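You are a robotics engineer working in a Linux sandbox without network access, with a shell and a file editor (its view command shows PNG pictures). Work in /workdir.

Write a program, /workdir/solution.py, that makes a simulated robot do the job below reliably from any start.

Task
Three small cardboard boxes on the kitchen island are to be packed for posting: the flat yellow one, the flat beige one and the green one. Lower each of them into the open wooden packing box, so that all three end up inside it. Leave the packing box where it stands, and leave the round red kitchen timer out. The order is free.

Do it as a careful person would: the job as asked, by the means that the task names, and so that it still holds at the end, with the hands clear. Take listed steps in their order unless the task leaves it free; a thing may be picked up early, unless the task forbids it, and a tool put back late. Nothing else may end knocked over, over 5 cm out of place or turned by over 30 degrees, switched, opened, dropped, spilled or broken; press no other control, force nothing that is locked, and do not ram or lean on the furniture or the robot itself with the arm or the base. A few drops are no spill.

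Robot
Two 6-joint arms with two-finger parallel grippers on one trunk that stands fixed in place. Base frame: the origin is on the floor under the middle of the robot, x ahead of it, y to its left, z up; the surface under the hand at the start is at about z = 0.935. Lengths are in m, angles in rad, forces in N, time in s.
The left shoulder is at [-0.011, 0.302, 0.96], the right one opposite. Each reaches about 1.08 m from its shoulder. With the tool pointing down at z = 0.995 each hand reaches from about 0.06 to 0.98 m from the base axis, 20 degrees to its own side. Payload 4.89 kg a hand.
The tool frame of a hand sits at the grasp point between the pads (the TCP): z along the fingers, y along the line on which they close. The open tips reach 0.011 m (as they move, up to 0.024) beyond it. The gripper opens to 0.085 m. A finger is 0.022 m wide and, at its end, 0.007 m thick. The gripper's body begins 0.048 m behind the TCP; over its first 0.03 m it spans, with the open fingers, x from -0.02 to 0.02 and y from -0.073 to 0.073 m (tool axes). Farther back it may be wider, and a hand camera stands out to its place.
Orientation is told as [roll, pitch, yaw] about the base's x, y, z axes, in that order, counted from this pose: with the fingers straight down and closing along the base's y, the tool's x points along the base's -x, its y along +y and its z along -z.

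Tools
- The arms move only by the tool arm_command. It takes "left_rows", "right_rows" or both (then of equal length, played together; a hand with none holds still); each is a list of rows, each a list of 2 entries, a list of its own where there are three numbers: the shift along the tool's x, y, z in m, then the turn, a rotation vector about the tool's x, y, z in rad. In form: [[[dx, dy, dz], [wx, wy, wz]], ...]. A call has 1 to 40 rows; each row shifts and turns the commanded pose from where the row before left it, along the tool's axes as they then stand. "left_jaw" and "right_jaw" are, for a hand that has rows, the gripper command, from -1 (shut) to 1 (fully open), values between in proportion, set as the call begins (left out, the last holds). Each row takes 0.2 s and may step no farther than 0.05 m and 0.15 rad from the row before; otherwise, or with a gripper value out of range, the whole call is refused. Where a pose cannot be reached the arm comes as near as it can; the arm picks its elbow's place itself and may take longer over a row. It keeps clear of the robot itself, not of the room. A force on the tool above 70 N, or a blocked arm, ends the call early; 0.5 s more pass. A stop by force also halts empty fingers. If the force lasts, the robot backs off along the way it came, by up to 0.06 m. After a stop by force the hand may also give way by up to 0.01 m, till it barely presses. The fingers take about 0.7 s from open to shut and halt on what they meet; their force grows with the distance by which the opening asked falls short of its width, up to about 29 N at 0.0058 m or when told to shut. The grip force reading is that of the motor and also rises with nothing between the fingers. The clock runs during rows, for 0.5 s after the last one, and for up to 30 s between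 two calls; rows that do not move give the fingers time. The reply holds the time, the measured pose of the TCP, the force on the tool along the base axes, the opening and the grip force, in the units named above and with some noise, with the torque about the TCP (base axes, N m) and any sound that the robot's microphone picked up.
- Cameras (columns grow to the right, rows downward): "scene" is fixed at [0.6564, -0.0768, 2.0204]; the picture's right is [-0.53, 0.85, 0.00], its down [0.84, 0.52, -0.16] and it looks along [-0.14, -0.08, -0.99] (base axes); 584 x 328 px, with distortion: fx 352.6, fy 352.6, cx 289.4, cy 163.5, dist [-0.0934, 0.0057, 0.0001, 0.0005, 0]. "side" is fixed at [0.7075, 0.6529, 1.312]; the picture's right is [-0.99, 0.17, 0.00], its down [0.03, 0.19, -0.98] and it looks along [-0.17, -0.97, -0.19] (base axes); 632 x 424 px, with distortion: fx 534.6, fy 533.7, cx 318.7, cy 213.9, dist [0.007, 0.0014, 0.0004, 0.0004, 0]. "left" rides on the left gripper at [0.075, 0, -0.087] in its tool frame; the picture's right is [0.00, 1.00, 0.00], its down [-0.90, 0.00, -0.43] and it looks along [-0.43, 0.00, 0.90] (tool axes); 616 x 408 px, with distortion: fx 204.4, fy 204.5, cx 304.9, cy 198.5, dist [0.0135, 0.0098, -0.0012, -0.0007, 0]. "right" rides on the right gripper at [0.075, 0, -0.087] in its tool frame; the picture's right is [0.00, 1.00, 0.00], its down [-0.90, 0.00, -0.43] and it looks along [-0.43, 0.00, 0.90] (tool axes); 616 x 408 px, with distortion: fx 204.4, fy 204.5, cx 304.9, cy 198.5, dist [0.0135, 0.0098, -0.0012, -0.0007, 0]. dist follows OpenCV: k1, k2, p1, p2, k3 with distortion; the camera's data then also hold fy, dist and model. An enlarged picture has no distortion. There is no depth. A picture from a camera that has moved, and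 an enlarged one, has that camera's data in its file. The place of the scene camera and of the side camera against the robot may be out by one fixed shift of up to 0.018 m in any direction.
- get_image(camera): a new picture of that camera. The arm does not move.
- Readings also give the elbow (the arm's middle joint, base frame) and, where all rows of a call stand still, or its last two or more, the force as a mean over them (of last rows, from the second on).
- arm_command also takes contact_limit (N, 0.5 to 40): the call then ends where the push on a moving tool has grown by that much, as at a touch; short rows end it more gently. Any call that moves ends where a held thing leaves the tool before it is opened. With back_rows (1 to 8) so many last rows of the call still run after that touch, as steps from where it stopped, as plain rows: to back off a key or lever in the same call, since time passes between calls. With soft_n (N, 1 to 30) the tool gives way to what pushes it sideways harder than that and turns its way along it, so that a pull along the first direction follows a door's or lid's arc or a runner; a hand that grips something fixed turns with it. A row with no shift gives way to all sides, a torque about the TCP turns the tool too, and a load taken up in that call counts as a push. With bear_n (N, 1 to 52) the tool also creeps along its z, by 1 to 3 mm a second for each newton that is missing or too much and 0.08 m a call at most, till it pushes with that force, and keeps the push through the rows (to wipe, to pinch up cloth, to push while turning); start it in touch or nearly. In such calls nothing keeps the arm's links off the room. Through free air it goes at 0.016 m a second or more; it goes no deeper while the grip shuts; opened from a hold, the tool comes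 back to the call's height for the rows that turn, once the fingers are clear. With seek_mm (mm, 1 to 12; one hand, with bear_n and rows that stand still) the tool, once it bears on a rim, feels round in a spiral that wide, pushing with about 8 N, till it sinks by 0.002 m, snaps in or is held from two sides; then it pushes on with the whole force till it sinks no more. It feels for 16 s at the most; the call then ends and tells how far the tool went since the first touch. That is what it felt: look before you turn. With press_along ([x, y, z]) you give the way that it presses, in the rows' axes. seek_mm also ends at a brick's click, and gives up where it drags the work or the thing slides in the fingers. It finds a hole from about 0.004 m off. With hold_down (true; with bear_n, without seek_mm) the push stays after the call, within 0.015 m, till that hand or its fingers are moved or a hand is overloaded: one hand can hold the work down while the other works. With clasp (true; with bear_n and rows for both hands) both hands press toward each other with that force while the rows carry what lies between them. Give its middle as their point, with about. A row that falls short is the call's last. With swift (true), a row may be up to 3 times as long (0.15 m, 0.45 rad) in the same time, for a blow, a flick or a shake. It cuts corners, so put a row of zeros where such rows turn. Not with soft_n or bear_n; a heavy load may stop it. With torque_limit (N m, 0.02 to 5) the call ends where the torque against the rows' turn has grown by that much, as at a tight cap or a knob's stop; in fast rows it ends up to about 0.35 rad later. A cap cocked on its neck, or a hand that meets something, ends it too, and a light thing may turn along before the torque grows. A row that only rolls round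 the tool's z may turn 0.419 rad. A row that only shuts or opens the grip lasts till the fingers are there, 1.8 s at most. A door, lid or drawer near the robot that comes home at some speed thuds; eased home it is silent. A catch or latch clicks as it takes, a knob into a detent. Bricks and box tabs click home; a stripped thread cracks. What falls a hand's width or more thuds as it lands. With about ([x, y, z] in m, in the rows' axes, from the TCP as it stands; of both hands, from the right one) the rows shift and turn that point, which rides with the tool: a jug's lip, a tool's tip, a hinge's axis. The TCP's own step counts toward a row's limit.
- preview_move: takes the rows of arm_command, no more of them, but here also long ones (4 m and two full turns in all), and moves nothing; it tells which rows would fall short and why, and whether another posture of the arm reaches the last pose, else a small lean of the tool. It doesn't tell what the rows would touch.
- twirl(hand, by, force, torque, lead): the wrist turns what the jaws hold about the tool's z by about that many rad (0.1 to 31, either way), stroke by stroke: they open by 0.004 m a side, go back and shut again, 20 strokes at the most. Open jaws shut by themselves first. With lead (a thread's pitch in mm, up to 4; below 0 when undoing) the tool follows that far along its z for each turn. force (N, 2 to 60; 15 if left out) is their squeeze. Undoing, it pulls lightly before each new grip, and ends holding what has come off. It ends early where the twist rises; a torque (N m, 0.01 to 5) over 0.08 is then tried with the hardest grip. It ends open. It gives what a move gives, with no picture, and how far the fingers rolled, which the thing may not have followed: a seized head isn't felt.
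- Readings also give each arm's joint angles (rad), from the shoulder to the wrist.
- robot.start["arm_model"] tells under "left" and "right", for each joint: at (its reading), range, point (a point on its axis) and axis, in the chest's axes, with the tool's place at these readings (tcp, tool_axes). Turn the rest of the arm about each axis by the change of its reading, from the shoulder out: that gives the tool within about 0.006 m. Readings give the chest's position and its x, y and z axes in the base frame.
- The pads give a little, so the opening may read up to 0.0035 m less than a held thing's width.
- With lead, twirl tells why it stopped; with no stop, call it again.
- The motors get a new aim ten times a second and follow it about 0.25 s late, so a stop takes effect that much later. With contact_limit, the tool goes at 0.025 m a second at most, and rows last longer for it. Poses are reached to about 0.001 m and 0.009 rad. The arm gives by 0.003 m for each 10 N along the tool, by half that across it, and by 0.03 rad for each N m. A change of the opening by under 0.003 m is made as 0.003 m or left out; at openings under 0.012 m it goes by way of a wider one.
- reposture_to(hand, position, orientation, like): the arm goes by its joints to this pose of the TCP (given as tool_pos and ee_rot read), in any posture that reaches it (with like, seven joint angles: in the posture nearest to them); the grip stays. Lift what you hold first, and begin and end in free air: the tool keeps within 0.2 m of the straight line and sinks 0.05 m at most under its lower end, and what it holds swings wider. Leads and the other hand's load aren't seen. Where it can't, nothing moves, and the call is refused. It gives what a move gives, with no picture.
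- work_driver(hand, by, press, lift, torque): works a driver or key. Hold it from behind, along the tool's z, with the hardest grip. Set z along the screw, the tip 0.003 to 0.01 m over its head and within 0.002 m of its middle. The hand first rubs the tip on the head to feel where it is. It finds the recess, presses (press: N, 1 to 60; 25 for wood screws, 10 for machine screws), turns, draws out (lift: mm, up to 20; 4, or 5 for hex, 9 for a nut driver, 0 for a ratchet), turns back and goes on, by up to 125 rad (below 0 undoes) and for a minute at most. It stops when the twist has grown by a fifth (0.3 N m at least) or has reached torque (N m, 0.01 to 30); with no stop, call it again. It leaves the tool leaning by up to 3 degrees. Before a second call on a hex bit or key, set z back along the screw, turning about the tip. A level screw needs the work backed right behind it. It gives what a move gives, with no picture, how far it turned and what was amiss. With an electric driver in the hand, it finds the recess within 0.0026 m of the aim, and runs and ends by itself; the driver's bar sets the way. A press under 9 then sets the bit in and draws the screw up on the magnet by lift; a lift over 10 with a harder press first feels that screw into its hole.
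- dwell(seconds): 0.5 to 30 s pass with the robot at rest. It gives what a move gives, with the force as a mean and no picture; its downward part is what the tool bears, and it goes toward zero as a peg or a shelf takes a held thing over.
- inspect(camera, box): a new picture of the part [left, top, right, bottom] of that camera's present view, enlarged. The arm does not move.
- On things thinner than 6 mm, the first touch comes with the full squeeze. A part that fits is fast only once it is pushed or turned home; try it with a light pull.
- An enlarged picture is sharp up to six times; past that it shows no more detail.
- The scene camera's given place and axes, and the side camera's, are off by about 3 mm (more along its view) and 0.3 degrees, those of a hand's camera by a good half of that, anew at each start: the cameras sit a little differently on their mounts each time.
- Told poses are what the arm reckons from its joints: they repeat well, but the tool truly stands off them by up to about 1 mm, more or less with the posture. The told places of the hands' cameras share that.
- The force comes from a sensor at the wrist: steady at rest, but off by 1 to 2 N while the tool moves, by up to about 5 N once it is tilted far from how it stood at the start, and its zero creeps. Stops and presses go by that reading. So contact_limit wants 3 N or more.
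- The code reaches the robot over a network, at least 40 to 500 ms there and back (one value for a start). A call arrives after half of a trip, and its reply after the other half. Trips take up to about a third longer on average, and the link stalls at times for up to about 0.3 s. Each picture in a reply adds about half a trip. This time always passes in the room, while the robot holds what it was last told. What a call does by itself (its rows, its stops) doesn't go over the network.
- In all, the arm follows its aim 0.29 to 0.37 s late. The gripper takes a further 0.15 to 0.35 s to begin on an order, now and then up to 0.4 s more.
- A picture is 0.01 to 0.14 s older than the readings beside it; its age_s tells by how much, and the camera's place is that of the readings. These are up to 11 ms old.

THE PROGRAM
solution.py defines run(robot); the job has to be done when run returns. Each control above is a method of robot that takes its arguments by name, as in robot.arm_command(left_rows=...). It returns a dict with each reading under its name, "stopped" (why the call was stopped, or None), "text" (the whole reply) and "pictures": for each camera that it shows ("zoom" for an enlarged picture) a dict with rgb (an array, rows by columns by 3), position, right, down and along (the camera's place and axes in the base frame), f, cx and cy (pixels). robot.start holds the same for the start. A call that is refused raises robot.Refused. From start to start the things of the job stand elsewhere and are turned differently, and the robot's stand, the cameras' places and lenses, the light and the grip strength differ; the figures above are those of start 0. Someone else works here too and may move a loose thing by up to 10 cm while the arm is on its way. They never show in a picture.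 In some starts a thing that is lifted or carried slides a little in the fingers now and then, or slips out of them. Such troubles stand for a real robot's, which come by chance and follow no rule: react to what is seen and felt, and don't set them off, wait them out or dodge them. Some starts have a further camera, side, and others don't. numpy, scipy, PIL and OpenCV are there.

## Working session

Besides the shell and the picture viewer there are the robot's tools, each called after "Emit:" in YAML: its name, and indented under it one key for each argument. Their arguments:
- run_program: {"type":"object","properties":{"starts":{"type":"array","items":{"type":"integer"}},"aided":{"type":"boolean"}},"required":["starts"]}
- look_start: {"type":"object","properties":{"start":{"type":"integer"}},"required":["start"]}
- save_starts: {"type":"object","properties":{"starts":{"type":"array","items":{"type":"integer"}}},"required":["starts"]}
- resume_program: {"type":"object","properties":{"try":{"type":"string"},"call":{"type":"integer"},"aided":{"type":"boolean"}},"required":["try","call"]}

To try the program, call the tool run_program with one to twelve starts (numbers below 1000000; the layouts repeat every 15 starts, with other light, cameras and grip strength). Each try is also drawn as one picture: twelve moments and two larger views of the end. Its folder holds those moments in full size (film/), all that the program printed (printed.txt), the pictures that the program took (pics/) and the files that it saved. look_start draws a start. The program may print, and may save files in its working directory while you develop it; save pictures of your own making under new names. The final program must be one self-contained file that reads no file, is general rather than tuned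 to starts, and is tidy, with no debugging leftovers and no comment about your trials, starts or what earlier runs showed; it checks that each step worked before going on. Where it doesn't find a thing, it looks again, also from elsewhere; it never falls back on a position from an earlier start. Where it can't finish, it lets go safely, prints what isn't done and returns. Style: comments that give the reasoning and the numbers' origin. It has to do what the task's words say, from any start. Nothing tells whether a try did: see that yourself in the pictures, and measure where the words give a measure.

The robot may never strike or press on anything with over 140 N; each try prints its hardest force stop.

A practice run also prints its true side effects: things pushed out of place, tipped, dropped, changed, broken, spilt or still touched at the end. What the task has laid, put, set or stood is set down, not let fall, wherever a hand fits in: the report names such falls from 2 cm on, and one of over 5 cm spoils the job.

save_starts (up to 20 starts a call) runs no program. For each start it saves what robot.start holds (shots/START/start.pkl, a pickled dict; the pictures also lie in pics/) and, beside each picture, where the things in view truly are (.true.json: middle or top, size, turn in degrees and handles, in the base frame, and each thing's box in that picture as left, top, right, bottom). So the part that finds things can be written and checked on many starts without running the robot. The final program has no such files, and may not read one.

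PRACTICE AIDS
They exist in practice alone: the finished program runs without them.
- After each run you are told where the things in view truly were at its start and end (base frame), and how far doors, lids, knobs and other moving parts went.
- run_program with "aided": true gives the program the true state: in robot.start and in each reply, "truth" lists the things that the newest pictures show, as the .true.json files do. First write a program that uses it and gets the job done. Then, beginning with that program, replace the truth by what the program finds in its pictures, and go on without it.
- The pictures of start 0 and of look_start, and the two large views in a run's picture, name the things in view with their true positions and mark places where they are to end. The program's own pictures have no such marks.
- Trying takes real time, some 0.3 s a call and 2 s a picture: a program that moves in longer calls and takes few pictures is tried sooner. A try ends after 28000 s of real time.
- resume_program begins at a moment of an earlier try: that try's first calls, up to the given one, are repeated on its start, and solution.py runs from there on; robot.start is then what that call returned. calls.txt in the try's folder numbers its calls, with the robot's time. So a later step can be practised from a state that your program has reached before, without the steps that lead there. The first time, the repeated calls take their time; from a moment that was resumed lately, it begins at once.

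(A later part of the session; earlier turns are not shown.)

```bash
cd /workdir && cat src/0_head.py src/a_*.py src/b_*.py
```

```text
"""Pack the yellow, the beige and the green carton into the wooden packing box.

The scene camera finds the things roughly, the hand cameras exactly. Each carton
is gripped lightly from above, carried over the packing box (the "crate"),
lowered till it is felt to rest, and seen to lie inside. After any setback the
hand is emptied safely, the carton is looked for again and a new plan is made.
"""
import itertools
from dataclasses import dataclass, replace

import cv2
import numpy as np
from scipy import ndimage
from scipy.spatial.transform import Rotation

# ---------------------------------------------------------------------------
# The things (m). Sizes are the things' own; all places come from pictures.
# ---------------------------------------------------------------------------
TABLE = 0.935                      # height of the island's top, from the task
SIZE = {
    "yellow": np.array([0.060, 0.084, 0.022]),
    "beige": np.array([0.060, 0.084, 0.022]),
    "green": np.array([0.088, 0.024, 0.072]),
    "crate": np.array([0.200, 0.120, 0.100]),    # the packing box, outside
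    "timer": np.array([0.072, 0.072, 0.062]),    # round its 0.062 m body, with a margin
}
CARTONS = ("yellow", "beige", "green")
LONG_NAME = {"crate": "packing box", **{name: name + " box" for name in CARTONS}}
WALL = 0.010                       # thickness of the crate's walls and floor
RIM = TABLE + SIZE["crate"][2]
HANDS = ("left", "right")

EX, EY, EZ = np.eye(3)
DOWN = np.diag([-1.0, 1.0, -1.0])  # tool axes at roll = pitch = yaw = 0
CORNERS = np.array(list(itertools.product((-0.5, 0.5), repeat=3)))


class Setback(Exception):
    """A step did not come out as planned: let go safely, look again, replan."""


class Impasse(Setback):
    """A setback that another try is unlikely to mend."""


# ---------------------------------------------------------------------------
# Geometry. A pose is a 4 x 4 matrix; solids are (poses, half sizes) of boxes.
# ---------------------------------------------------------------------------
def turn(rotvec):
    return Rotation.from_rotvec(rotvec).as_matrix()


def pose(axes=np.eye(3), place=(0.0, 0.0, 0.0)):
    axes, place = np.asarray(axes), np.asarray(place)
    out = np.zeros(np.broadcast_shapes(axes.shape[:-2], place.shape[:-1]) + (4, 4))
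    out[..., :3, :3], out[..., :3, 3], out[..., 3, 3] = axes, place, 1.0
    return out


def shifted(T, by):
    return pose(place=by) @ T


def turned(T, rotvec, about):
    axes = turn(rotvec)
    return pose(axes, about - axes @ about) @ T


def apply(T, points):
    return points @ np.swapaxes(T[..., :3, :3], -1, -2) + T[..., None, :3, 3]


def unit(v):
    return v / np.maximum(np.linalg.norm(v, axis=-1, keepdims=True), 1e-9)


def grid(*values):
    """All combinations of the values, as one row for each argument."""
    return np.array(list(itertools.product(*values)), float).T


def wrap(angle):
    return (angle + np.pi) % (2 * np.pi) - np.pi


def corners(name, T):
    return apply(T, CORNERS * SIZE[name])


def top(name, T):
    return corners(name, T)[:, 2].max()


def foot(name, T):
    return corners(name, T)[:, 2].min()


def covers(name, T, point):
    """Whether a point lies straight over or under a thing's middle section."""
    return (np.abs((np.r_[point[:2], T[2, 3]] - T[:3, 3]) @ T[:3, :3]) < SIZE[name] / 2).all()


def distance(name, a, b):
    """How far a thing's corners lie from their places in the other pose."""
    return np.linalg.norm(corners(name, a)[..., None, :] - corners(name, b), axis=-1).min(-1).max(-1)


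def motion(old, new):
    """The least motion that lays a box in one pose onto a box in the other; a box
    is the same after a half turn about any of its axes."""
    twins = new @ pose(turn(np.pi * np.array([0 * EX, EX, EY, EZ])))
    return min(twins, key=lambda twin: np.abs(twin - old).sum()) @ np.linalg.inv(old)


def up_axis(T):
    """Index and upward direction of the thing's most nearly vertical axis."""
    k = int(np.argmax(np.abs(T[2, :3])))
    return k, T[:3, k] * np.sign(T[2, k])


def levelled(T):
    """The pose turned about its middle till its up axis is vertical."""
    up = up_axis(T)[1]
    return turned(T, unit(np.cross(up, EZ)) * np.arccos(min(up[2], 1.0)), T[:3, 3])


def spans(*boxes):
    """Solids from (x0, x1, y0, y1, z0, z1) extents."""
    b = np.array(boxes, float).reshape(-1, 3, 2)
    return pose(place=b.mean(2)), np.abs(b[..., 1] - b[..., 0]) / 2


def placed(T, solids):
    """The solids as carried by one pose or by each of several poses."""
    T = np.reshape(T, (-1, 1, 4, 4))
    return (T @ solids[0]).reshape(-1, 4, 4), np.tile(solids[1], (len(T), 1))


def joined(*solids):
    return (np.concatenate([np.zeros((0, 4, 4))] + [s[0] for s in solids]),
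            np.concatenate([np.zeros((0, 3))] + [s[1] for s in solids]))


def solids_of(name, T):
    if name != "crate":
        return placed(T, (pose()[None], SIZE[name][None] / 2))
    x, y, z = SIZE[name] / 2
    walls = [(s * x, s * (x - WALL), -y, y, -z, z) for s in (-1, 1)]
    walls += [(-x, x, s * y, s * (y - WALL), -z, z) for s in (-1, 1)]
    return placed(T, spans(*walls))


def gaps(a, b, enough=0.05):
    """For each solid of a, its least gap to those of b (by separating axes; a gap
    below zero is an overlap)."""
    (Ta, ha), (Tb, hb) = a, b
    apart = Ta[:, None, :3, 3] - Tb[None, :, :3, 3]
    reach = [(np.abs(T[:, :3, :3]) @ h[..., None])[..., 0] for T, h in (a, b)]
    i, j = np.nonzero((np.abs(apart) - reach[0][:, None] - reach[1]).max(-1) < enough)
    A, B = Ta[i, :3, :3], Tb[j, :3, :3]
    rows_a, rows_b = A.swapaxes(1, 2), B.swapaxes(1, 2)
    mixed = np.cross(rows_a[:, :, None], rows_b[:, None]).reshape(-1, 9, 3)
    axes = unit(np.concatenate([rows_a, rows_b, mixed + 1e-6], 1))     # no axis may be zero
    gap = (np.abs(axes @ apart[i, j, :, None]) - np.abs(axes @ A) @ ha[i, :, None]
           - np.abs(axes @ B) @ hb[j, :, None])
    out = np.full(len(Ta), enough)
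    np.minimum.at(out, i, gap.max((1, 2)))
    return out


def undersides(solids):
    T, half = solids
    return T[:, 2, 3] - (np.abs(T[:, 2, :3]) * half).sum(1)


# ---------------------------------------------------------------------------
# The robot's shape and reach.
# ---------------------------------------------------------------------------
FULL_OPEN = 0.085


def tip_reach(width):
    """How far the tips stand beyond the TCP. The fingers swing on 0.0575 m
    links, which gives the task's 0.011 m when open and 0.024 m near shut."""
    return np.sqrt(0.0575 ** 2 - (0.037 - (FULL_OPEN - width) / 2) ** 2) - 0.033


def gripper(width):
    """The hand in its tool frame: the task's figures, filled in with measures
    from side views of the gripper."""
    w, tip = width / 2, tip_reach(width)
    knuckle = max(w + 0.032, 0.069)
    return spans(
        *[(-0.011, 0.011, s * w, s * (w + 0.007), tip - 0.038, tip) for s in (-1, 1)],
        *[(-0.009, 0.009, s * w, s * (w + 0.014), tip - 0.045, tip - 0.006) for s in (-1, 1)],
        *[(-0.015, 0.015, -y, y, -0.095, tip - back)                # linkage, widening in steps
          for y, back in zip(np.minimum((w + 0.039, w + 0.050, knuckle), knuckle), (0.044, 0.056, 0.068))],
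        (-0.020, 0.020, -0.043, 0.043, -0.104, -0.048),             # palm
        (-0.040, 0.040, -0.040, 0.040, -0.300, -0.103),             # body and wrist
        (-0.056, -0.030, -0.020, 0.020, -0.122, -0.084),            # block at its back
        (0.062, 0.101, -0.016, 0.016, -0.130, -0.084))              # camera


class Arm:
    """Closed-form kinematics of one arm, elbow up, from the robot's arm model."""
    MIN_BEND = 0.25     # rad; a straighter elbow gains only 6 mm and steers badly
    MAX_ROLL = 2.90     # rad; the wrist's range is 3.05

    def __init__(self, start, hand):
        model = start["arm_model"][hand]
        p = np.array(model["point"]) + start["chest position"]
        across = np.array(model["axis"][1])
        self.base = p[0]
        self.upper_offset, self.fore_offset, self.wrist_offset = (p[[1, 3, 5]] - p[0]) @ across
        self.upper = np.linalg.norm(np.cross(p[3] - p[1], across))
        self.fore = np.linalg.norm(p[4] - p[3])
        self.wrist = np.linalg.norm(np.cross(p[6] - p[5], model["axis"][6]))
        self.tool = (np.array(model["tcp"]) - model["point"][5]) @ np.array(model["tool_axes"])[2]
        self.span = np.sqrt(self.upper ** 2 + self.fore ** 2
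                            + 2 * self.upper * self.fore * np.cos(self.MIN_BEND))

    def _solve(self, T):
        x, z = T[..., :3, 0], T[..., :3, 2]
        centre = T[..., :3, 3] - self.tool * z - self.base
        radius = np.maximum(np.hypot(centre[..., 0], centre[..., 1]), 0.14)
        pan = np.arctan2(centre[..., 1], centre[..., 0]) - np.arcsin(self.wrist_offset / radius)
        across = np.stack([-np.sin(pan), np.cos(pan), 0 * pan], -1)
        link = unit(np.cross(z, across))
        wrist = centre - self.wrist_offset * across - self.wrist * link
        roll = np.arctan2((np.cross(x, link) * z).sum(-1), -(x * link).sum(-1))
        return pan, across, link, wrist, roll

    def pan(self, T):
        return self._solve(T)[0]

    def stretch(self, T):
        """Shoulder to wrist distance as a share of the longest allowed."""
        return np.linalg.norm(self._solve(T)[3], axis=-1) / self.span

    def reaches(self, T):
        return (self.stretch(T) <= 1) & (np.abs(self._solve(T)[4]) <= self.MAX_ROLL)

    def leaning(self, T, about, most=0.8):
        """T, leaned outward about a point by as little as brings it in reach
        (the tool then adds its own length to the arm's), or None."""
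        outward = unit((about - self.base) * (1, 1, 0))
        tries = turned(T, np.arange(0, most + 1e-6, 0.01)[:, None] * np.cross(outward, EZ), about)
        fit = np.nonzero(self.stretch(tries) <= 1)[0]
        return tries[fit[0]] if len(fit) else None

    def links(self, T):
        """Boxes round upper arm, forearm and wrist for an array of tool poses."""
        _, across, link, wrist, _ = self._solve(T)
        d = np.linalg.norm(wrist, axis=-1, keepdims=True)
        along = (d ** 2 + self.upper ** 2 - self.fore ** 2) / (2 * d)
        elbow = (wrist * along + np.cross(wrist, across)
                 * np.sqrt(np.maximum(self.upper ** 2 - along ** 2, 0))) / d
        out = []
        for a, b, offset, radius, half_width in (
                (0 * elbow, elbow, self.upper_offset, 0.055, 0.06),
                (elbow, wrist, self.fore_offset, 0.045, 0.06),
                (wrist, wrist + self.wrist * link, self.wrist_offset / 2, 0.045, 0.115)):
            x = unit(b - a)
            middle = self.base + (a + b) / 2 + offset * across
            half = [np.linalg.norm(b[0] - a[0]) / 2 + radius, half_width, radius]
            out.append((pose(np.stack([x, across, np.cross(x, across)], -1), middle),
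                        np.tile(half, (len(T), 1))))
        return joined(*out)

    def between(self, a, b, step=0.02, swing=0.1):
        """Poses from a to b along the straight line. Yaw and lean change evenly,
        and yaw goes the way round that the wrist's range allows."""
        ends = []
        for T in (a, b):
            z = T[:3, 2]
            lean = unit(np.cross(-EZ, z)) * np.arccos(np.clip(-z[2], -1, 1))
            x = turn(-lean) @ T[:3, 0]
            pan = self.pan(T)
            ends.append(np.r_[T[:3, 3], lean, pan + wrap(np.arctan2(-x[1], -x[0]) - pan)])
        change = ends[1] - ends[0]
        n = int(max(np.linalg.norm(change[:3]) / step, np.linalg.norm(change[3:]) / swing)) + 1
        v = ends[0] + np.arange(1, n + 1)[:, None] / n * change
        return pose(turn(v[:, 3:6]) @ turn(v[:, 6:] * EZ) @ DOWN, v[:, :3])


# ---------------------------------------------------------------------------
# Seeing: a thing is found by laying its outline over a picture and shifting it
# till its edges lie on contrast and its faces on the right colours.
# ---------------------------------------------------------------------------
LABEL = (0.053, 0.040)                  # the white label on a flat carton's front (+z)
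ROUNDED = {"green": (0.005, 0.002, 0.002),      # rounded edges make these two
           "crate": (0.001, 0.001, 0.002)}      # look so much smaller than they are
PAINTS = {"yellow": ("yellow", "yellow label"), "beige": ("beige", "beige label"),
          "green": ("lid", "flank", "panel"), "crate": ("crate",)}
AREA = ((0.28, 1.20), (-0.72, 0.66))    # x and y range that is searched: all an arm can get to
CELL = 0.004                            # grid of the search maps, about a scene-camera pixel


def ramp(value, zero, one):
    return np.clip((value - zero) / (one - zero), 0, 1)


def closed(image, pixels):
    """The image with gaps narrower than this filled."""
    return cv2.morphologyEx(image, cv2.MORPH_CLOSE, np.ones((int(pixels) | 1,) * 2))


def paint(name, axis, point):
    """Index into PAINTS[name] of what a carton shows at a point of a face."""
    if name == "green":
        return 2 - axis
    return int(axis == 2 and point[2] > 0 and abs(point[1]) < LABEL[1] / 2)


def outline(name):
    """Sample points on a thing's edges (with direction and the two faces that
    meet there) and on its faces (with the normal and the paint)."""
    half, edges, faces = (SIZE[name] - ROUNDED.get(name, 0)) / 2, [], []

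    def edge(a, b, face_1, face_2):
        n = max(2, round(np.linalg.norm(b - a) / 0.010))
        edges.extend((a + (b - a) * (i + 0.5) / n, unit(b - a), face_1, face_2) for i in range(n))

    def frame(x, y):
        ring = np.array([(x, y, half[2]), (-x, y, half[2]), (-x, -y, half[2]), (x, -y, half[2])])
        for a, b in zip(ring, np.roll(ring, 1, 0)):
            edge(a, b, EZ, EZ)

    for k, s, t in itertools.product(range(3), (-1, 1), (-1, 1)):
        along, first, second = np.roll(np.eye(3), -k, 0)
        middle = (s * first + t * second) * half
        edge(middle - along * half, middle + along * half, s * first, t * second)
    if name == "crate":
        inner = len(edges)
        frame(*(half[:2] - WALL))
        faces = [(p + np.sign(p) * (1 - np.abs(d)) * (WALL / 2, WALL / 2, 0), EZ, 0)
                 for p, d, _, _ in edges[inner:]]
    else:
        if name != "green":
            frame(LABEL[0] / 2, LABEL[1] / 2)
        for k, s in itertools.product(range(3), (-1, 1)):
            ticks = [np.linspace(-0.78, 0.78, 5) * h if h > 0.02 else [0.0] for h in half]
            ticks[k] = [s * half[k]]
            faces += [(p, s * np.eye(3)[k], paint(name, k, p)) for p in grid(*ticks).T]
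    return [np.array(column) for column in (*zip(*edges), *zip(*faces))]


OUTLINE = {name: outline(name) for name in PAINTS}


def sample(image, uv):
    """The image at these places (column, row); zero outside it."""
    flat = uv.reshape(-1, uv.shape[-2], 2).astype(np.float32)
    return cv2.remap(image, flat, None, cv2.INTER_LINEAR).reshape(uv.shape[:-1] + image.shape[2:])
< truncated lines 355-368 >
...ndistort(rgba, matrix, np.asarray(picture.get("dist", np.zeros(5)), float))
        # Logarithms make shade a matter of the third channel alone; the added 8
        # keeps the grain of dark parts from turning into colour.
        red, green, blue = np.moveaxis(np.log(cv2.GaussianBlur(rgba[..., :3], (0, 0), 0.6) + 8), -1, 0)
        tint = np.dstack([red - green, green - blue, (red + green + blue) / 3])
        wood = (tint[..., 0] > 0.2) & (np.abs(tint[..., 1] - 0.6) < 0.35) & (tint[..., 2] > 3.8)
        self.tint = tint - (np.median(tint[wood], 0) if wood.any() else tint.mean((0, 1)))
        self.colour = self._colours(rgba[..., :2] > 249)
        self._blurred = {}
        v, u = np.mgrid[:len(red), :len(red[0])]
        self.rays = (np.dstack([(u - self.centre[0]) / self.f[0], (v - self.centre[1]) / self.f[1],
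                                np.ones(u.shape)]) @ self.axes).astype(np.float32)
        self.screen = np.where(rgba[..., 3] > 0.99, 9, 0).astype(np.float32)
        if tool is not None:
            # The linkage's box is mostly air, so it hides only what looks dark.
            parts = placed(tool, gripper(width))
            dark = cv2.dilate((self.tint[..., 2] < -0.6).astype(np.uint8), np.ones((5, 5))) > 0
            self.screen = np.where(dark, self.depth([p[:9] for p in parts]), self.depth([p[:4] for p in parts]))

    def _colours(self, clipped):
        """Per pixel, 0 to 1, how well it suits each colour. Against the wood, in
        (log R/G, log G/B, log brightness), the things typically read: yellow
        (-.22, .46, .2), green (-.74, .10, -.3), beige (-.24, -.19, .35), the
        crate's rim (-.20, -.10, .35), labels (-.31, -.40, .5), red above .6.
        The wood itself scatters by about 0.1."""
        r, g, light = np.moveaxis(self.tint, -1, 0)
        # Overexposure clips red first, then green, which turns yellow greenish
        # and pale; such pixels are moved back by the typical amount.
        r = np.where(clipped[..., 0], np.maximum(r, -0.3), r)
        g = np.where(clipped[..., 1], g + 0.15, g)
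        lit = ramp(light, -1.6, -1.2)
        pale = ramp(r, -0.04, -0.16) * ramp(r, -0.50, -0.40) * ramp(g, 0.20, 0.08) * ramp(g, -0.48, -0.36)
        vivid = ramp(g - r, 0.22, 0.42) * lit
        label = ramp(r, -0.12, -0.22) * ramp(g, -0.18, -0.30) * ramp(light, -0.3, 0.1)
        # The green carton has lettering (closed over here) and glare on it, its
        # flanks turn olive in light off the wood, and its end panels are pale.
        green = closed(vivid * ramp(r, -0.35, -0.50), 15)
        olive = closed(vivid * ramp(r + 0.3 * light, -0.25, -0.40), 15)
        lid = np.maximum(green, 0.6 * ramp(r, -0.20, -0.30) * ramp(light, 0.1, 0.3))
        # The flat cartons' labels look alike; one with yellow on both sides of it
        # (0.055 m spans a label, not a carton) is the yellow carton's.
        yellow = vivid * ramp(g, 0.10, 0.25) * ramp(r, -0.55, -0.40)
        amid_yellow = closed(yellow, 0.055 * self.f[0] / max(self.place[2] - TABLE - 0.025, 0.08))
        return {
            "yellow": yellow,
            "yellow label": label,
            "beige": pale * ramp(g, 0.02, -0.10) * ramp(light, -0.7, -0.2) * (1 - amid_yellow),
            "beige label": label * (1 - amid_yellow),
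            "green": green,
            "lid": lid,
            "flank": np.maximum(lid, olive),
            "panel": np.maximum(label, 0.6) * (1 - green),
            "crate": pale * ramp(light, -0.15, 0.15),
            "timer": ramp(r, 0.40, 0.60) * lit,
            "wood": ramp(np.abs(r), 0.30, 0.22) * ramp(np.abs(g), 0.35, 0.25) * ramp(light, -1.0, -0.7)}

    def project(self, points):
        p = (points - self.place) @ self.axes.T
        depth = np.maximum(p[..., 2], 1e-3)
        return p[..., :2] / depth[..., None] * self.f + self.centre, depth

    def slide(self, point, height):
        """The point moved along its line of sight to another height."""
        return self.place + (point - self.place) * (self.place[2] - height) / (self.place[2] - point[2])

    def depth(self, solids):
        """Per pixel, the depth at which the solids or the own hand block the view."""
        out = self.screen.copy()
        for T, half in zip(*solids):
            uv, depth = self.project(apply(T, CORNERS * 2 * half))
            if depth.max() < 0.01:
                continue
            (u0, v0), (u1, v1) = np.clip([uv.min(0), uv.max(0) + 2], 0, 9999).astype(int)
            rays = self.rays[v0:v1, u0:u1] @ T[:3, :3] + 1e-9
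            eye = (self.place - T[:3, 3]) @ T[:3, :3]
            a, b = (-half - eye) / rays, (half - eye) / rays
            near, far = np.minimum(a, b).max(-1), np.maximum(a, b).min(-1)
            hit = (near < far) & (near > 0)
            out[v0:v1, u0:u1][hit] = np.minimum(out[v0:v1, u0:u1][hit], near[hit])
        return out

    def plan_view(self, image, height):
        """The image as a map of the level plane at this height (rows x, columns y)."""
        x, y = np.mgrid[AREA[0][0]:AREA[0][1]:CELL, AREA[1][0]:AREA[1][1]:CELL]
        uv, depth = self.project(np.dstack([x, y, np.full(x.shape, height)]))
        return sample(image.astype(np.float32), uv) * (sample(self.screen, uv) > depth)

    def rate(self, name, poses, screen, slack):
        """For each pose: how well its edges and its colours fit (1 at best) and the
        share of its near side that is in sight. Edges count within the slack (m)."""
        points, along, face_1, face_2, spots, normals, paints = OUTLINE[name]
        eye = (self.place - poses[:, :3, 3])[:, None] @ poses[:, :3, :3]
        front_1, front_2 = (((eye - points) * face).sum(-1) > 0 for face in (face_1, face_2))
        near = front_1 | front_2
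        uv, depth = self.project(apply(poses, points))
        outward = unit(self.project(apply(poses, points + 0.001 * along))[0] - uv)[..., ::-1] * (1, -1)
        outward *= np.sign((outward * (uv - self.project(poses[:, None, :3, 3])[0])).sum(-1, keepdims=True))
        reach = float(np.clip(round(slack * self.f[0] / np.median(depth)), 1, 6))
        if reach not in self._blurred:
            # Colour counts more than brightness: shadows have edges too.
            self._blurred[reach] = cv2.GaussianBlur(self.tint * np.float32((3, 2, 1)), (0, 0), 0.5 * reach)
        sides = [uv + s * reach * outward for s in (-1, 1)]
        contrast = np.linalg.norm(np.subtract(*[sample(self._blurred[reach], s) for s in sides]), axis=-1)
        seen = near & (np.minimum(*[sample(screen, s) for s in sides]) > depth - 0.006)
        edges = (seen * contrast / (contrast + 0.3)).sum(1) / (seen.sum(1) + 3)

        # A carton's colour has to fill its outline, and to end there.
        contour = seen & (front_1 != front_2) & (name != "crate")
        spill = (contour * sample(self.colour[name], uv + (reach + 2) * outward)).sum(1) / (contour.sum(1) + 1)
        facing = np.maximum((unit(eye - spots) * normals).sum(-1), 0)
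        uv, depth = self.project(apply(poses, spots))
        facing *= sample(screen, uv) > depth - 0.006
        match = np.choose(paints, [sample(self.colour[key], uv) for key in PAINTS[name]])
        colours = (facing * match).sum(1) / (facing.sum(1) + 1) - spill
        return edges, colours, seen.sum(1) / np.maximum(near.sum(1), 1)


@dataclass
class Fit:
    pose: np.ndarray
    score: float
    edges: float
    colours: float
    in_sight: float


ON_A_LEVEL = np.eye(6)[[0, 1, 5]]       # freedoms (shift, turn) of a thing that rests on a level


def moved(name, poses, steps):
    """Each pose moved by each step: a shift, and a turn that is given as about
    the distance by which it moves the thing's corners."""
    poses = np.reshape(poses, (-1, 1, 4, 4))
    spins = turn(steps[:, 3:] / np.linalg.norm(SIZE[name]) * 2)
    return pose(spins @ poses[..., :3, :3], poses[..., :3, 3] + steps[:, :3]).reshape(-1, 4, 4)


def nudged(name, poses, freedoms, offsets):
    """Each pose moved by each combination of the offsets (m) along the freedoms."""
    return moved(name, poses, grid(*[offsets] * len(freedoms)).T @ freedoms)


def rating(views, screens, name, poses, slack):
    """Score, edges, colours and share in sight of each pose. Each view counts
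    by how much of the thing it shows."""
    parts = np.concatenate([[view.rate(name, chunk, screen, slack) for view, screen in zip(views, screens)]
                            for chunk in np.array_split(poses, len(poses) // 1000 + 1)], -1)
    edges, colours = np.average(parts[:, :2], 0, np.repeat(parts[:, 2:] + 1e-6, 2, 1))
    in_sight = parts[:, 2].mean(0)
    # What is mostly hidden must not win by having little to disagree with.
    return np.array([(edges + 0.5 * colours) * ramp(in_sight, -0.6, 0.6), edges, colours, in_sight])


def distinct(name, poses, scores, count, apart):
    """The best scoring poses that differ from each other by this distance."""
    poses, best = poses[np.argsort(-scores)[:40 * count]], []
    while len(poses) and len(best) < count:
        best.append(poses[0])
        poses = poses[distance(name, poses, poses[0]) > apart]
    return np.array(best)


def fit(views, name, guesses, freedoms, hiding, anchor=None):
    """The best pose near any of the guesses: a coarse to fine pattern search that
    carries several candidates, since parallel edges make false peaks."""
    screens = [view.depth(hiding) for view in views]

    def rate(poses, slack):
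        rated = rating(views, screens, name, poses, slack)
        if anchor is not None:
            # A true shift of 0.01 m gains some 0.25; a look-alike pose gains 0.05.
            rated[0] -= 8 * np.linalg.norm(corners(name, poses) - corners(name, anchor), axis=-1).max(-1)
        return rated

    poses = guesses
    for slack, keep in ((0.004, 12), (0.004, 6), (0.002, 4), (0.002, 3), (0.001, 2), (0.001, 1), (0.0005, 1)):
        best = distinct(name, poses, rate(poses, slack)[0], keep, 1.5 * slack)
        poses = nudged(name, best, freedoms, (0, -slack, slack))
    rated = rate(poses, 0.001)
    k = int(np.argmax(rated[0]))
    return Fit(poses[k], *rated[:, k])


def fit_tumbled(views, name, point, others):
    """The pose of a carton that has fallen within 0.2 m of a point, and may lie,
    stand or lean any way. It takes views from several sides.

    Random poses are drawn where all views show the carton's colour, and the best
    of them are varied by less and less. A pose must touch something, and sink
    into nothing."""
    rng, screens = np.random.default_rng(0), [view.depth(others) for view in views]

    def rate(poses, slack):
        solids = solids_of(name, poses)
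        misfit = np.abs(np.minimum(gaps(solids, others), undersides(solids) - TABLE))
        poses = poses[misfit <= max(0.002 + slack, misfit.min())]
        return poses, rating(views, screens, name, poses, slack)

    points = rng.uniform((*point[:2] - 0.2, TABLE + 0.01), (*point[:2] + 0.2, RIM + 0.05), (300, 300, 3))
    votes = []
    for view, screen in zip(views, screens):
        uv, depth = view.project(points)
        colour = np.max([sample(view.colour[key], uv) for key in PAINTS[name] if key != "panel"], 0)
        votes.append(np.where(sample(screen, uv) > depth, colour, 0.3).ravel())
    chance = np.prod(np.add(votes, 0.05), 0) ** 2
    count = 40000
    places = rng.choice(points.reshape(-1, 3), count, p=chance / chance.sum()) + rng.normal(0, 0.008, (count, 3))
    # Half of them rest on a face and half on an edge, at any yaw.
    faces = Rotation.create_group("O").as_matrix()[rng.integers(24, size=count)]
    tilts = rng.uniform(0, np.pi / 2, count) * (rng.random(count) < 0.5)
    poses = pose(turn(np.outer(rng.uniform(-np.pi, np.pi, count), EZ)) @ turn(np.outer(tilts, EX)) @ faces, places)
    for slack, keep, brood in ((0.008, 60, 50), (0.006, 50, 60), (0.004, 40, 70), (0.004, 30, 80), (0.003, 20, 100),
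                               (0.002, 12, 150), (0.002, 6, 200), (0.001, 3, 300), (0.001, 1, 600)):
        poses, rated = rate(poses, slack)
        best = distinct(name, poses, rated[0], keep, 3 * slack)
        steps = rng.normal(0, 0.6 * slack, (brood, 6)) * (rng.random((brood, 6)) < 0.6)
        poses = np.concatenate([best, moved(name, best, steps)])
    poses, rated = rate(poses, 0.001)
    k = int(np.argmax(rated[0]))
    return Fit(poses[k], *rated[:, k])


def peaks(image, count, floor):
    """Places (x, y) and grid cells of a plan view's highest local maxima."""
    cells = np.argwhere((image == ndimage.maximum_filter(image, 11)) & (image > floor))
    cells = cells[np.argsort(-image[tuple(cells.T)])[:count]]
    return [(np.array([AREA[0][0], AREA[1][0]]) + CELL * cell, tuple(cell)) for cell in cells]


def crate_guesses(view):
    """Poses at which a pale frame of the rim's size stands out of its surroundings."""
    r, _, light = np.moveaxis(view.tint, -1, 0)
    pale = view.plan_view(view.colour["crate"] + np.clip(light - 2 * r, -0.5, 0.8), RIM)
    x, y = np.mgrid[-34:35, -34:35] * CELL
    yaws, replies = np.radians(np.arange(0, 180, 5)), []
    for yaw in yaws:
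        out = np.maximum(np.abs(x * np.cos(yaw) + y * np.sin(yaw)) - SIZE["crate"][0] / 2,
                         np.abs(y * np.cos(yaw) - x * np.sin(yaw)) - SIZE["crate"][1] / 2) + WALL / 2
        rim, beside = np.abs(out) < WALL / 2, np.abs(np.abs(out) - 1.3 * WALL) < WALL / 2
        replies.append(cv2.filter2D(pale, -1, rim / rim.sum() - beside / beside.sum()))
    found = [pose(turn(EZ * yaws[np.argmax(np.array(replies)[:, cell[0], cell[1]])]), (*xy, (TABLE + RIM) / 2))
             for xy, cell in peaks(np.max(replies, 0), 3, 0.05)]
    return [nudged("crate", T, ON_A_LEVEL, (-0.004, 0, 0.004)) for T in found]


def patches(view, name, height, count=3, floor=0.08):
    """Points, on the plane at this height, of carton-sized patches of a thing's colour."""
    patch = view.plan_view(view.colour[name], height)
    if name == "beige":
        patch += 1.5 * view.plan_view(view.colour["beige label"], height)
    elif name == "yellow":
        patch = closed(patch, 0.055 / CELL)
    patch = cv2.GaussianBlur(patch, (0, 0), 0.018 / CELL) - cv2.GaussianBlur(patch, (0, 0), 0.045 / CELL)
    if name == "beige":
        # Pale things abound off the island; this one lies amid wood.
        patch *= ramp(cv2.GaussianBlur(view.plan_view(view.colour["wood"], height), (0, 0), 0.05 / CELL), 0.1, 0.4)
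    return [np.r_[xy, height] for xy, _ in peaks(patch, count, floor)]


def resting_guesses(view, name, point, floor):
    """A carton on a floor, on each of its faces and at all yaws, round a line of sight."""
    faces = [np.roll(np.eye(3), k, 0) for k in range(3)] + [turn(np.pi * EX)] * (name != "green")
    return np.concatenate([
        nudged(name, pose(turn(np.radians(np.arange(0, 180, 10))[:, None] * EZ) @ axes,
                          view.slide(point, floor + np.abs(axes[2]) @ SIZE[name] / 2)),
               ON_A_LEVEL[:2], np.arange(-0.015, 0.0151, 0.006)) for axes in faces])
```

```bash
cd /workdir && cat src/c_plan.py
```

```text
# ---------------------------------------------------------------------------
# Planning: how to take a carton and where to set it down.
# ---------------------------------------------------------------------------
TIP_GAP = 0.004         # tips above the surface: four times the arm's error
GRIP_DEPTH = 0.018      # of the pads over a carton's side: a flat carton's height less that gap
UPRIGHT_TIPS = 0.051    # least height of the tips over an upright carton's foot; the
#                         linkage is then 0.005 m over the rim when it is set down
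OPEN_ROOM = 0.018       # extra opening on the way to a carton
LET_GO_ROOM = 0.008     # extra opening that frees it
MIN_GAP = 0.003         # least planned gap: hand camera (2 mm) plus arm (1 mm)
GOOD_GAP = 0.008        # more than this earns a plan nothing
APPROACH = (0.10, 0.07, 0.035, 0.015, 0)    # heights of a way down to a carton; at the
#                         third the tips are still clear of its top
OVER = 0.020            # a carried carton passes this far over the rim
LAST_RESORT = 3.0       # a cost above that of any ordinary plan


@dataclass
class Grasp:
    name: str
    hand: str
    width: float        # of the carton between the pads
    opening: float      # of the jaws on the way down
    way: np.ndarray     # tool poses from above the carton down to the grip
    held: np.ndarray    # pose of the carton in the tool frame, once gripped
    cost: float
    square: bool        # the pads lie parallel to the carton's faces
    spot: tuple = None          # (yaw, xy) of a set-down on the island, if one is needed
    pull: np.ndarray = None     # for a drag with shut fingers in place of a grip: its shift


@dataclass
class Placing:
    rest: np.ndarray    # pose of the carton once it is set down
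    way: np.ndarray     # tool poses from above the spot down to it
    cost: float


def tightness(gap):
    """Cost of a narrow gap, in the planner's unit: one radian of lean."""
    return 150 * np.maximum(GOOD_GAP - gap, 0)


def detour(a, b):
    """Cost of getting from one tool pose to over another. It rises steeply at first,
    so that a millimetre's change in a picture does not make the hand swing round."""
    apart = (np.linalg.norm((a - b)[..., :3, :3], axis=(-2, -1))
             + 10 * np.linalg.norm((a - b)[..., :2, 3], axis=-1))
    return 0.3 * np.minimum(apart / 2, 1) + 0.02 * apart


def is_over_crate(things, T):
    return "crate" in things and covers("crate", things["crate"], T[:3, 3])


def is_packed(things, name):
    """Wholly within the walls and under the rim, give or take the 4 mm to which
    a carton's corners are known (8 mm in height, along the line of sight)."""
    if name not in things or "crate" not in things:
        return False
    local = apply(np.linalg.inv(things["crate"]), corners(name, things[name]))
    return bool((np.abs(local) <= SIZE["crate"] / 2 - (WALL, WALL, 0) + (0.004, 0.004, 0.008)).all())


def lies_flat(name, T):
    return SIZE[name][up_axis(T)[0]] < 0.03


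def squared(held):
    """An in-hand pose as the pads force it: centred, and parallel to them."""
    k = int(np.argmax(np.abs(held[1, :3])))
    axis = held[:3, k] * np.sign(held[1, k])
    held = turned(held, unit(np.cross(axis, EY)) * np.arccos(min(axis[1], 1.0)), held[:3, 3])
    return shifted(held, -held[1, 3] * EY)


def resting(name, held, yaw, xy, floor):
    """Pose of a held carton set level on a floor, the pads closing along yaw."""
    k = int(np.argmax(np.abs(held[2, :3])))
    own_y, own_up = held[1, :3].round(), -np.sign(held[2, k]) * np.eye(3)[k]
    y = np.array([np.cos(yaw), np.sin(yaw), 0])
    axes = np.stack([np.cross(y, EZ), y, EZ], 1) @ np.stack([np.cross(own_y, own_up), own_y, own_up])
    return pose(axes, (*xy, floor + SIZE[name][k] / 2))


def grips(name, T):
    """All grips from above, as arrays of cost, tool pose, width and squareness.
    Pitching about the closing line keeps the pads flat on the carton and is
    cheap; rolling makes the carton tip as the jaws shut, so it is dear."""
    size, (k, up) = SIZE[name], up_axis(T)
    height = max(size[k] - GRIP_DEPTH, 0 if lies_flat(name, T) else UPRIGHT_TIPS) - size[k] / 2
    sign, pitch, roll, slide = grid((1, -1), np.radians(np.arange(-40, 41, 8)),
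                                    np.radians((0, 5, -5, 10, -10)), (0, 0.15, -0.15, 0.3, -0.3))
    out = []
    for g in range(3):
        if g == k or size[g] > FULL_OPEN - 0.010:
            continue
        y = np.outer(sign, T[:3, g])
        x = np.cross(up, y)
        axes = turn(x * roll[:, None]) @ turn(y * pitch[:, None]) @ np.stack([x, y, 0 * x - up], -1)
        # The lowest corner of the two tips goes to the grip's depth.
        sag = 0.011 * np.abs(np.sin(pitch)) + (size[g] / 2 + 0.007) * np.abs(np.sin(roll))
        along = slide * size[3 - k - g] + 0.006 * (axes[..., 2] * x).sum(1)
        tips = T[:3, 3] + np.outer(height + sag, up) + x * along[:, None]
        out.append((np.abs(pitch) + 6 * np.abs(roll) + 1.5 * np.abs(slide) + 2 * size[g],
                    pose(axes, tips - axes[..., 2] * tip_reach(size[g])), np.full(len(x), size[g]), roll == 0))
    return [np.concatenate(column) for column in zip(*out)]


def presses(name, T):
    """All ways to set the shut fingertips on a carton's upper faces, as arrays of
    cost and tool pose. Off the face's middle the carton turns as it is drawn."""
    halves = T[:3, :3] * np.where(T[2, :3] < 0, -1, 1) * SIZE[name] / 2
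    shares = np.concatenate([np.roll(grid((1,), (0, -0.5, 0.5), (0, -0.5, 0.5)), k, 0)
                             for k in range(3) if abs(T[2, k]) > 0.4], 1)
    spot, yaw, bearing, lean = grid(range(shares.shape[1]), np.radians(np.arange(0, 360, 20)),
                                    np.radians(np.arange(0, 360, 45)), (0, 0.25, 0.5, 0.75))
    once = (lean > 0) | (bearing == 0)
    shares, yaw, bearing, lean = shares[:, spot[once].astype(int)], yaw[once], bearing[once], lean[once]
    axes = turn(np.c_[np.cos(bearing), np.sin(bearing), 0 * bearing] * lean[:, None]) @ turn(np.outer(yaw, EZ)) @ DOWN
    sag = np.abs(axes[:, 2, :2]) @ (0.011, 0.007)       # of the tips' lowest corner
    tips = T[:3, 3] + (halves @ shares).T + np.outer(sag, EZ)
    return lean + 0.5 * (np.abs(shares) == 0.5).sum(0), pose(axes, tips - axes[..., 2] * tip_reach(0))


class Planner:
    def __init__(self, hands, things):
        self.hands, self.arms, self.things = hands, hands.arms, things

    def obstacles(self, but=None, above=0.0):
        """All things but one, and but those that lie under a floor at this height."""
        return joined(*[solids_of(n, T) for n, T in self.things.items()
                        if n != but and top(n, T) > above + 0.003])

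    def gaps(self, hand, tools, widths, obstacles):
        """For each tool pose, the least gap of arm and hand to the obstacles."""
        parts = placed(tools, joined(*[gripper(w) for w in widths]))
        gap = np.where(undersides(parts) < TABLE + TIP_GAP / 2, -1, gaps(parts, obstacles, GOOD_GAP))
        # The links' boxes are rough, and no sensor feels them: 0.01 m more.
        links = gaps(self.arms[hand].links(tools), obstacles, GOOD_GAP + 0.01) - 0.01
        return np.minimum(gap.reshape(len(tools), -1).min(1), links.reshape(-1, len(tools)).min(0))

    def rise(self, hand, tool, about, heights=APPROACH, along=EZ):
        """Tool poses at these heights over a pose, each leaned into reach."""
        arm = self.arms[hand]
        way = [arm.leaning(shifted(tool, along * h), about + along * h) for h in heights]
        return np.array(way) if all(T is not None and arm.reaches(T) for T in way) else None

    def way_down(self, hand, tool, widths, obstacles):
        """A free way to a tool pose, plumb or else along the fingers, with its
        least gap; or None."""
        for along in (EZ, tool[:3, 2] / tool[2, 2]):
            way = self.rise(hand, tool, tool[:3, 3], along=along)
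            gap = -1 if way is None else self.gaps(hand, way, widths, obstacles).min()
            if gap >= MIN_GAP:
                return way, gap
        return None, 0

    def grasps(self, name, hand, T=None, most=12):
        """The best few grips that this hand can get to."""
        T = self.things[name] if T is None else T
        arm, obstacles = self.arms[hand], self.obstacles(but=name)
        costs, tools, widths, square = grips(name, T)
        costs += 0.3 * arm.stretch(tools) + detour(self.hands.tool(hand), tools)
        free = arm.reaches(tools)
        for width in np.unique(widths[free]):
            these = free & (widths == width)
            free[these] = self.gaps(hand, tools[these], (width,), obstacles) >= MIN_GAP
        found = []
        for k in sorted(np.nonzero(free)[0], key=lambda k: costs[k]):
            if len(found) >= most and costs[k] > found[most - 1].cost:
                break
            tool, opening = tools[k], min(widths[k] + OPEN_ROOM, FULL_OPEN)
            way, gap = self.way_down(hand, tool, (widths[k], opening), obstacles)
            if way is not None:
                found.append(Grasp(name, hand, widths[k], opening, way, squared(np.linalg.inv(tool) @ T),
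                                   costs[k] + tightness(gap), square[k]))
                found.sort(key=lambda grasp: grasp.cost)
        return found[:most]

    def corrected(self, grasp, planned_for):
        """The grasp moved along with the newest measure of the carton; or None if
        that is more than a correction, or leaves no room."""
        T = self.things[grasp.name]
        way = motion(planned_for, T) @ grasp.way
        gap = self.gaps(grasp.hand, way[2:], (grasp.width, grasp.opening), self.obstacles(but=grasp.name)).min()
        return replace(grasp, way=way) if distance(grasp.name, planned_for, T) < 0.012 and gap > 0 else None

    def placing(self, grasp, held, rest, start, pitch=0.0, least=MIN_GAP):
        """The way down to a resting pose, from where the carton's foot is at the
        height start. The carton may come down pitched, and leans where the reach
        asks for it; at the end by no more than lets it settle on the same face."""
        name, hand = grasp.name, grasp.hand
        level, floor = rest @ np.linalg.inv(held), foot(name, rest)
        heights = np.linspace(start, floor, 8)
        way = self.rise(hand, turned(level, pitch * level[:3, 1], rest[:3, 3]), rest[:3, 3], heights - floor)
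        if way is None:
            return None
        leans = Rotation.from_matrix(way[:, :3, :3] @ level[:3, :3].T).magnitude()
        loads = solids_of(name, way @ held)
        way[:, 2, 3] += heights - undersides(loads)
        beside = self.obstacles(name, floor)
        gap = min(self.gaps(hand, way, (grasp.width, grasp.width + LET_GO_ROOM), beside).min(),
                  gaps(solids_of(name, way @ held), beside).min())
        if gap < least or leans[-1] > 0.17:
            return None
        return Placing(rest, way, tightness(gap) + 3 * leans[-1] + leans[0])

    def spots(self, name, held):
        """Resting poses in the crate with their costs, one batch for each thing that
        the carton may rest on and each way round.

        The hand is 0.14 m wide, so it only gets deep into the crate lengthwise
        and near the middle. Flat cartons are therefore stacked in the middle,
        and upright ones, held above the rim, go beside the stack."""
        crate = self.things["crate"]
        x, y = grid(np.arange(-0.06, 0.0601, 0.003), (0, -0.004, 0.004, -0.016, 0.016))
        for base in [None] + [n for n in CARTONS if n != name and is_packed(self.things, n)]:
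            floor = top(base, self.things[base]) if base else TABLE + WALL
            for yaw in np.arctan2(crate[1, 0], crate[0, 0]) + np.arange(4) * np.pi / 2:
                middle = resting(name, held, yaw, crate[:2, 3], floor)
                rests = shifted(middle, np.outer(x, crate[:3, 0]) + np.outer(y, crate[:3, 1]))
                upright = not lies_flat(name, middle)
                costs = 5 * np.abs(np.abs(x) - 0.05) if upright else 10 * np.abs(x)
                if base:
                    # Beyond 0.018 m off its base's middle a carton may tip over the
                    # edge and sink by the base's height: only if nothing else fits.
                    off = np.linalg.norm((rests - self.things[base])[:, :2, 3], axis=1)
                    costs = np.where(off < 0.018, 30 * off + LAST_RESORT * upright,
                                     LAST_RESORT + 100 * (floor - TABLE - WALL) + costs)
                # The green one upright on a flat one stands out by 4 mm.
                proud = top(name, middle) - RIM
                if proud < 0.005:
                    yield rests, costs + 30 * np.abs(y) + LAST_RESORT * (proud > 0), floor

    def packing(self, grasp, held, tool, least=MIN_GAP):
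        """The best way to set a held carton into the crate, coming from a tool
        pose; or None. All spots are sifted by their last pose, and the whole way
        down is worked out for the best of them."""
        name, hand, options = grasp.name, grasp.hand, []
        for rests, costs, floor in self.spots(name, held):
            beside, tools = self.obstacles(name, floor), rests @ np.linalg.inv(held)
            room = gaps(solids_of(name, rests), beside, GOOD_GAP)
            # A lean of 0.17 rad adds less than 6 % to the arm's reach.
            k = np.nonzero((room >= least) & (self.arms[hand].stretch(tools) < 1.06))[0]
            for pitch in (0, -0.08, 0.08) if len(k) else ():
                pitched = rests[k] @ np.linalg.inv(turned(held, -pitch * EY, held[:3, 3]))
                gap = np.minimum(self.gaps(hand, pitched, (grasp.width + LET_GO_ROOM,), beside), room[k])
                options += [(cost + tightness(g) + 4 * abs(pitch), cost, rest, pitch) for cost, rest, g
                            in zip(costs[k] + detour(tool, tools[k]), rests[k], gap) if g >= least]
        best = None
        for at_least, cost, rest, pitch in sorted(options, key=lambda option: option[0])[:100]:
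            if best and at_least > best.cost - 0.02:
                break
            option = self.placing(grasp, held, rest, RIM + OVER, pitch, least)
            if option and (best is None or cost + option.cost < best.cost):
                best = Placing(rest, option.way, cost + option.cost)
        return best

    def carriage(self, grasp, held, goal):
        """The way from where the hand is to a tool pose: straight up, then across
        with the carton's foot kept over the rim however the hand turns."""
        arm, here = self.arms[grasp.hand], self.hands.tool(grasp.hand)

        def raised(T):
            for _ in range(2):      # the lean for reach dips a corner again
                lack = RIM + OVER - foot(grasp.name, T @ held)
                T = self.hands.above(grasp.hand, T, T[2, 3] + lack)
            return T

        return [raised(T) for T in (here, *arm.between(raised(here), raised(goal), 0.029))] + [goal]

    def direct(self, name, limit, T=None, hands=HANDS, most=12):
        """The best grasp from which the carton can go straight into the crate, at a
        cost within the limit."""
        best, least = None, np.inf
        grasps = [grasp for hand in hands for grasp in self.grasps(name, hand, T, most) if grasp.square]
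        for grasp in sorted(grasps, key=lambda grasp: grasp.cost):
            if grasp.cost > least:
                break
            placing = self.packing(grasp, grasp.held, grasp.way[0])
            if placing and placing.cost < limit and grasp.cost + placing.cost < least:
                best, least = grasp, grasp.cost + placing.cost
        return best

    def free_spots(self, name, bare):
        """Those of the bare spots that have 0.1 m of room round them, which is enough
        for the hand at any yaw; the least way round to the crate first."""
        poles = spans(*[(x, x, y, y, TABLE, RIM) for x, y in bare])
        spots = bare[gaps(poles, self.obstacles(but=name), 0.2) > 0.10]
        apart = [np.linalg.norm(spots - self.things[n][:2, 3], axis=1) for n in (name, "crate")]
        return spots[np.argsort(apart[0] + 0.5 * apart[1])]

    def toward(self, name, xy):
        """A level shift of a carton toward a place, of a carton's width at most."""
        way = np.r_[xy - self.things[name][:2, 3], 0]
        return unit(way) * min(np.linalg.norm(way), 0.06)

    def lift(self, grasp, bare):
        """The way up from a grip. Where there is room it slants toward the open
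        island, so that no carton is held high over the island's edge."""
        way, obstacles = grasp.way[-2::-1], self.obstacles(but=grasp.name)
        for xy in self.free_spots(grasp.name, bare)[:5]:
            slanted = shifted(way, np.outer((0.3, 0.7, 1, 1), self.toward(grasp.name, xy)))
            if (self.gaps(grasp.hand, slanted, (grasp.width,), obstacles).min() > MIN_GAP
                    and gaps(solids_of(grasp.name, slanted @ grasp.held), obstacles).min() > GOOD_GAP
                    and self.arms[grasp.hand].stretch(slanted).max() < 1.004):
                return slanted
        return way

    def staging(self, name, limit, bare):
        """A grasp with a free spot on the island from which a second, upright
        grasp can pack the carton: for one that lies too far out or too near the
        crate for a good grip, or that only the wrong hand reaches."""
        T = levelled(self.things[name])
        costs, tools, widths, _ = grips(name, T)
        tool, width = tools[np.argmin(costs)], widths[np.argmin(costs)]
        plain = squared(np.linalg.inv(tool) @ T)
        packings = [self.packing(Grasp(name, hand, width, width, None, plain, 0, True), plain, tool) for hand in HANDS]
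        packers = [hand for hand, packing in zip(HANDS, packings) if packing and packing.cost < limit]
        spots = self.free_spots(name, bare)
        handy = {hand: self.arms[hand].stretch(pose(DOWN, np.c_[spots, [TABLE + 0.06] * len(spots)])) < 0.97
                 for hand in HANDS}
        grasps = sorted((g for hand in HANDS for g in self.grasps(name, hand, most=2)), key=lambda g: g.cost)
        for grasp, packer in itertools.product(grasps, packers):
            yaw = np.arctan2(grasp.way[-1][1, 1], grasp.way[-1][0, 1])
            for xy, by in itertools.product(spots[handy[grasp.hand] & handy[packer]][:10],
                                            np.radians((0, 30, -30, 60, -60, 90, -90))):
                placing = self.setting_down(grasp, grasp.held, (yaw + by, xy))
                if placing and placing.cost < 0.3 and self.direct(name, limit, placing.rest, [packer], most=1):
                    return replace(grasp, spot=(yaw + by, xy))
        return None

    def setting_down(self, grasp, held, spot, least=MIN_GAP):
        """The way to set a held carton on the island, at a spot (yaw, xy); or None."""
        return self.placing(grasp, held, resting(grasp.name, held, *spot, TABLE), TABLE + 0.03, least=least)

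    def drag(self, name, bare):
        """For a carton with no room for a finger beside it, or beyond the reach of
        a grip: a way to set the shut fingertips on it and draw it into the open,
        or, within the crate, as far toward the middle as the hand has room for."""
        T, obstacles = self.things[name], self.obstacles(but=name)
        if is_packed(self.things, name):
            pulls = np.outer((1, 0.7, 0.4), self.toward(name, self.things["crate"][:2, 3]))
        else:
            pulls = [self.toward(name, xy) for xy in self.free_spots(name, bare)[:12]]
        hands = sorted(HANDS, key=lambda hand: self.arms[hand].stretch(pose(DOWN, T[:3, 3])))
        costs, tools = presses(name, T)
        for pull, hand in itertools.product(pulls, hands):
            slide = np.outer((1 / 3, 2 / 3, 1), pull)
            ends = np.array([tools, shifted(tools, pull)])
            k = np.nonzero(self.arms[hand].reaches(ends).all(0))[0]
            # A carton that is measured as 0.005 m inside a wall merely slides along it.
            if (not len(k) or np.linalg.norm(pull) < 0.012
                    or gaps(solids_of(name, shifted(T, slide)), obstacles).min() < -0.005):
                continue
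            gap = np.min([self.gaps(hand, end[k], (0,), obstacles) for end in ends], 0)
            k, gap = k[gap >= MIN_GAP], gap[gap >= MIN_GAP]
            for tool in tools[k[np.argsort(costs[k] + tightness(gap))[:40]]]:
                way, _ = self.way_down(hand, tool, (0,), obstacles)
                if way is not None and self.gaps(hand, shifted(tool, slide), (0,), obstacles).min() >= MIN_GAP:
                    return Grasp(name, hand, 0, 0, way, None, 0, False, pull=pull)
        return None
```

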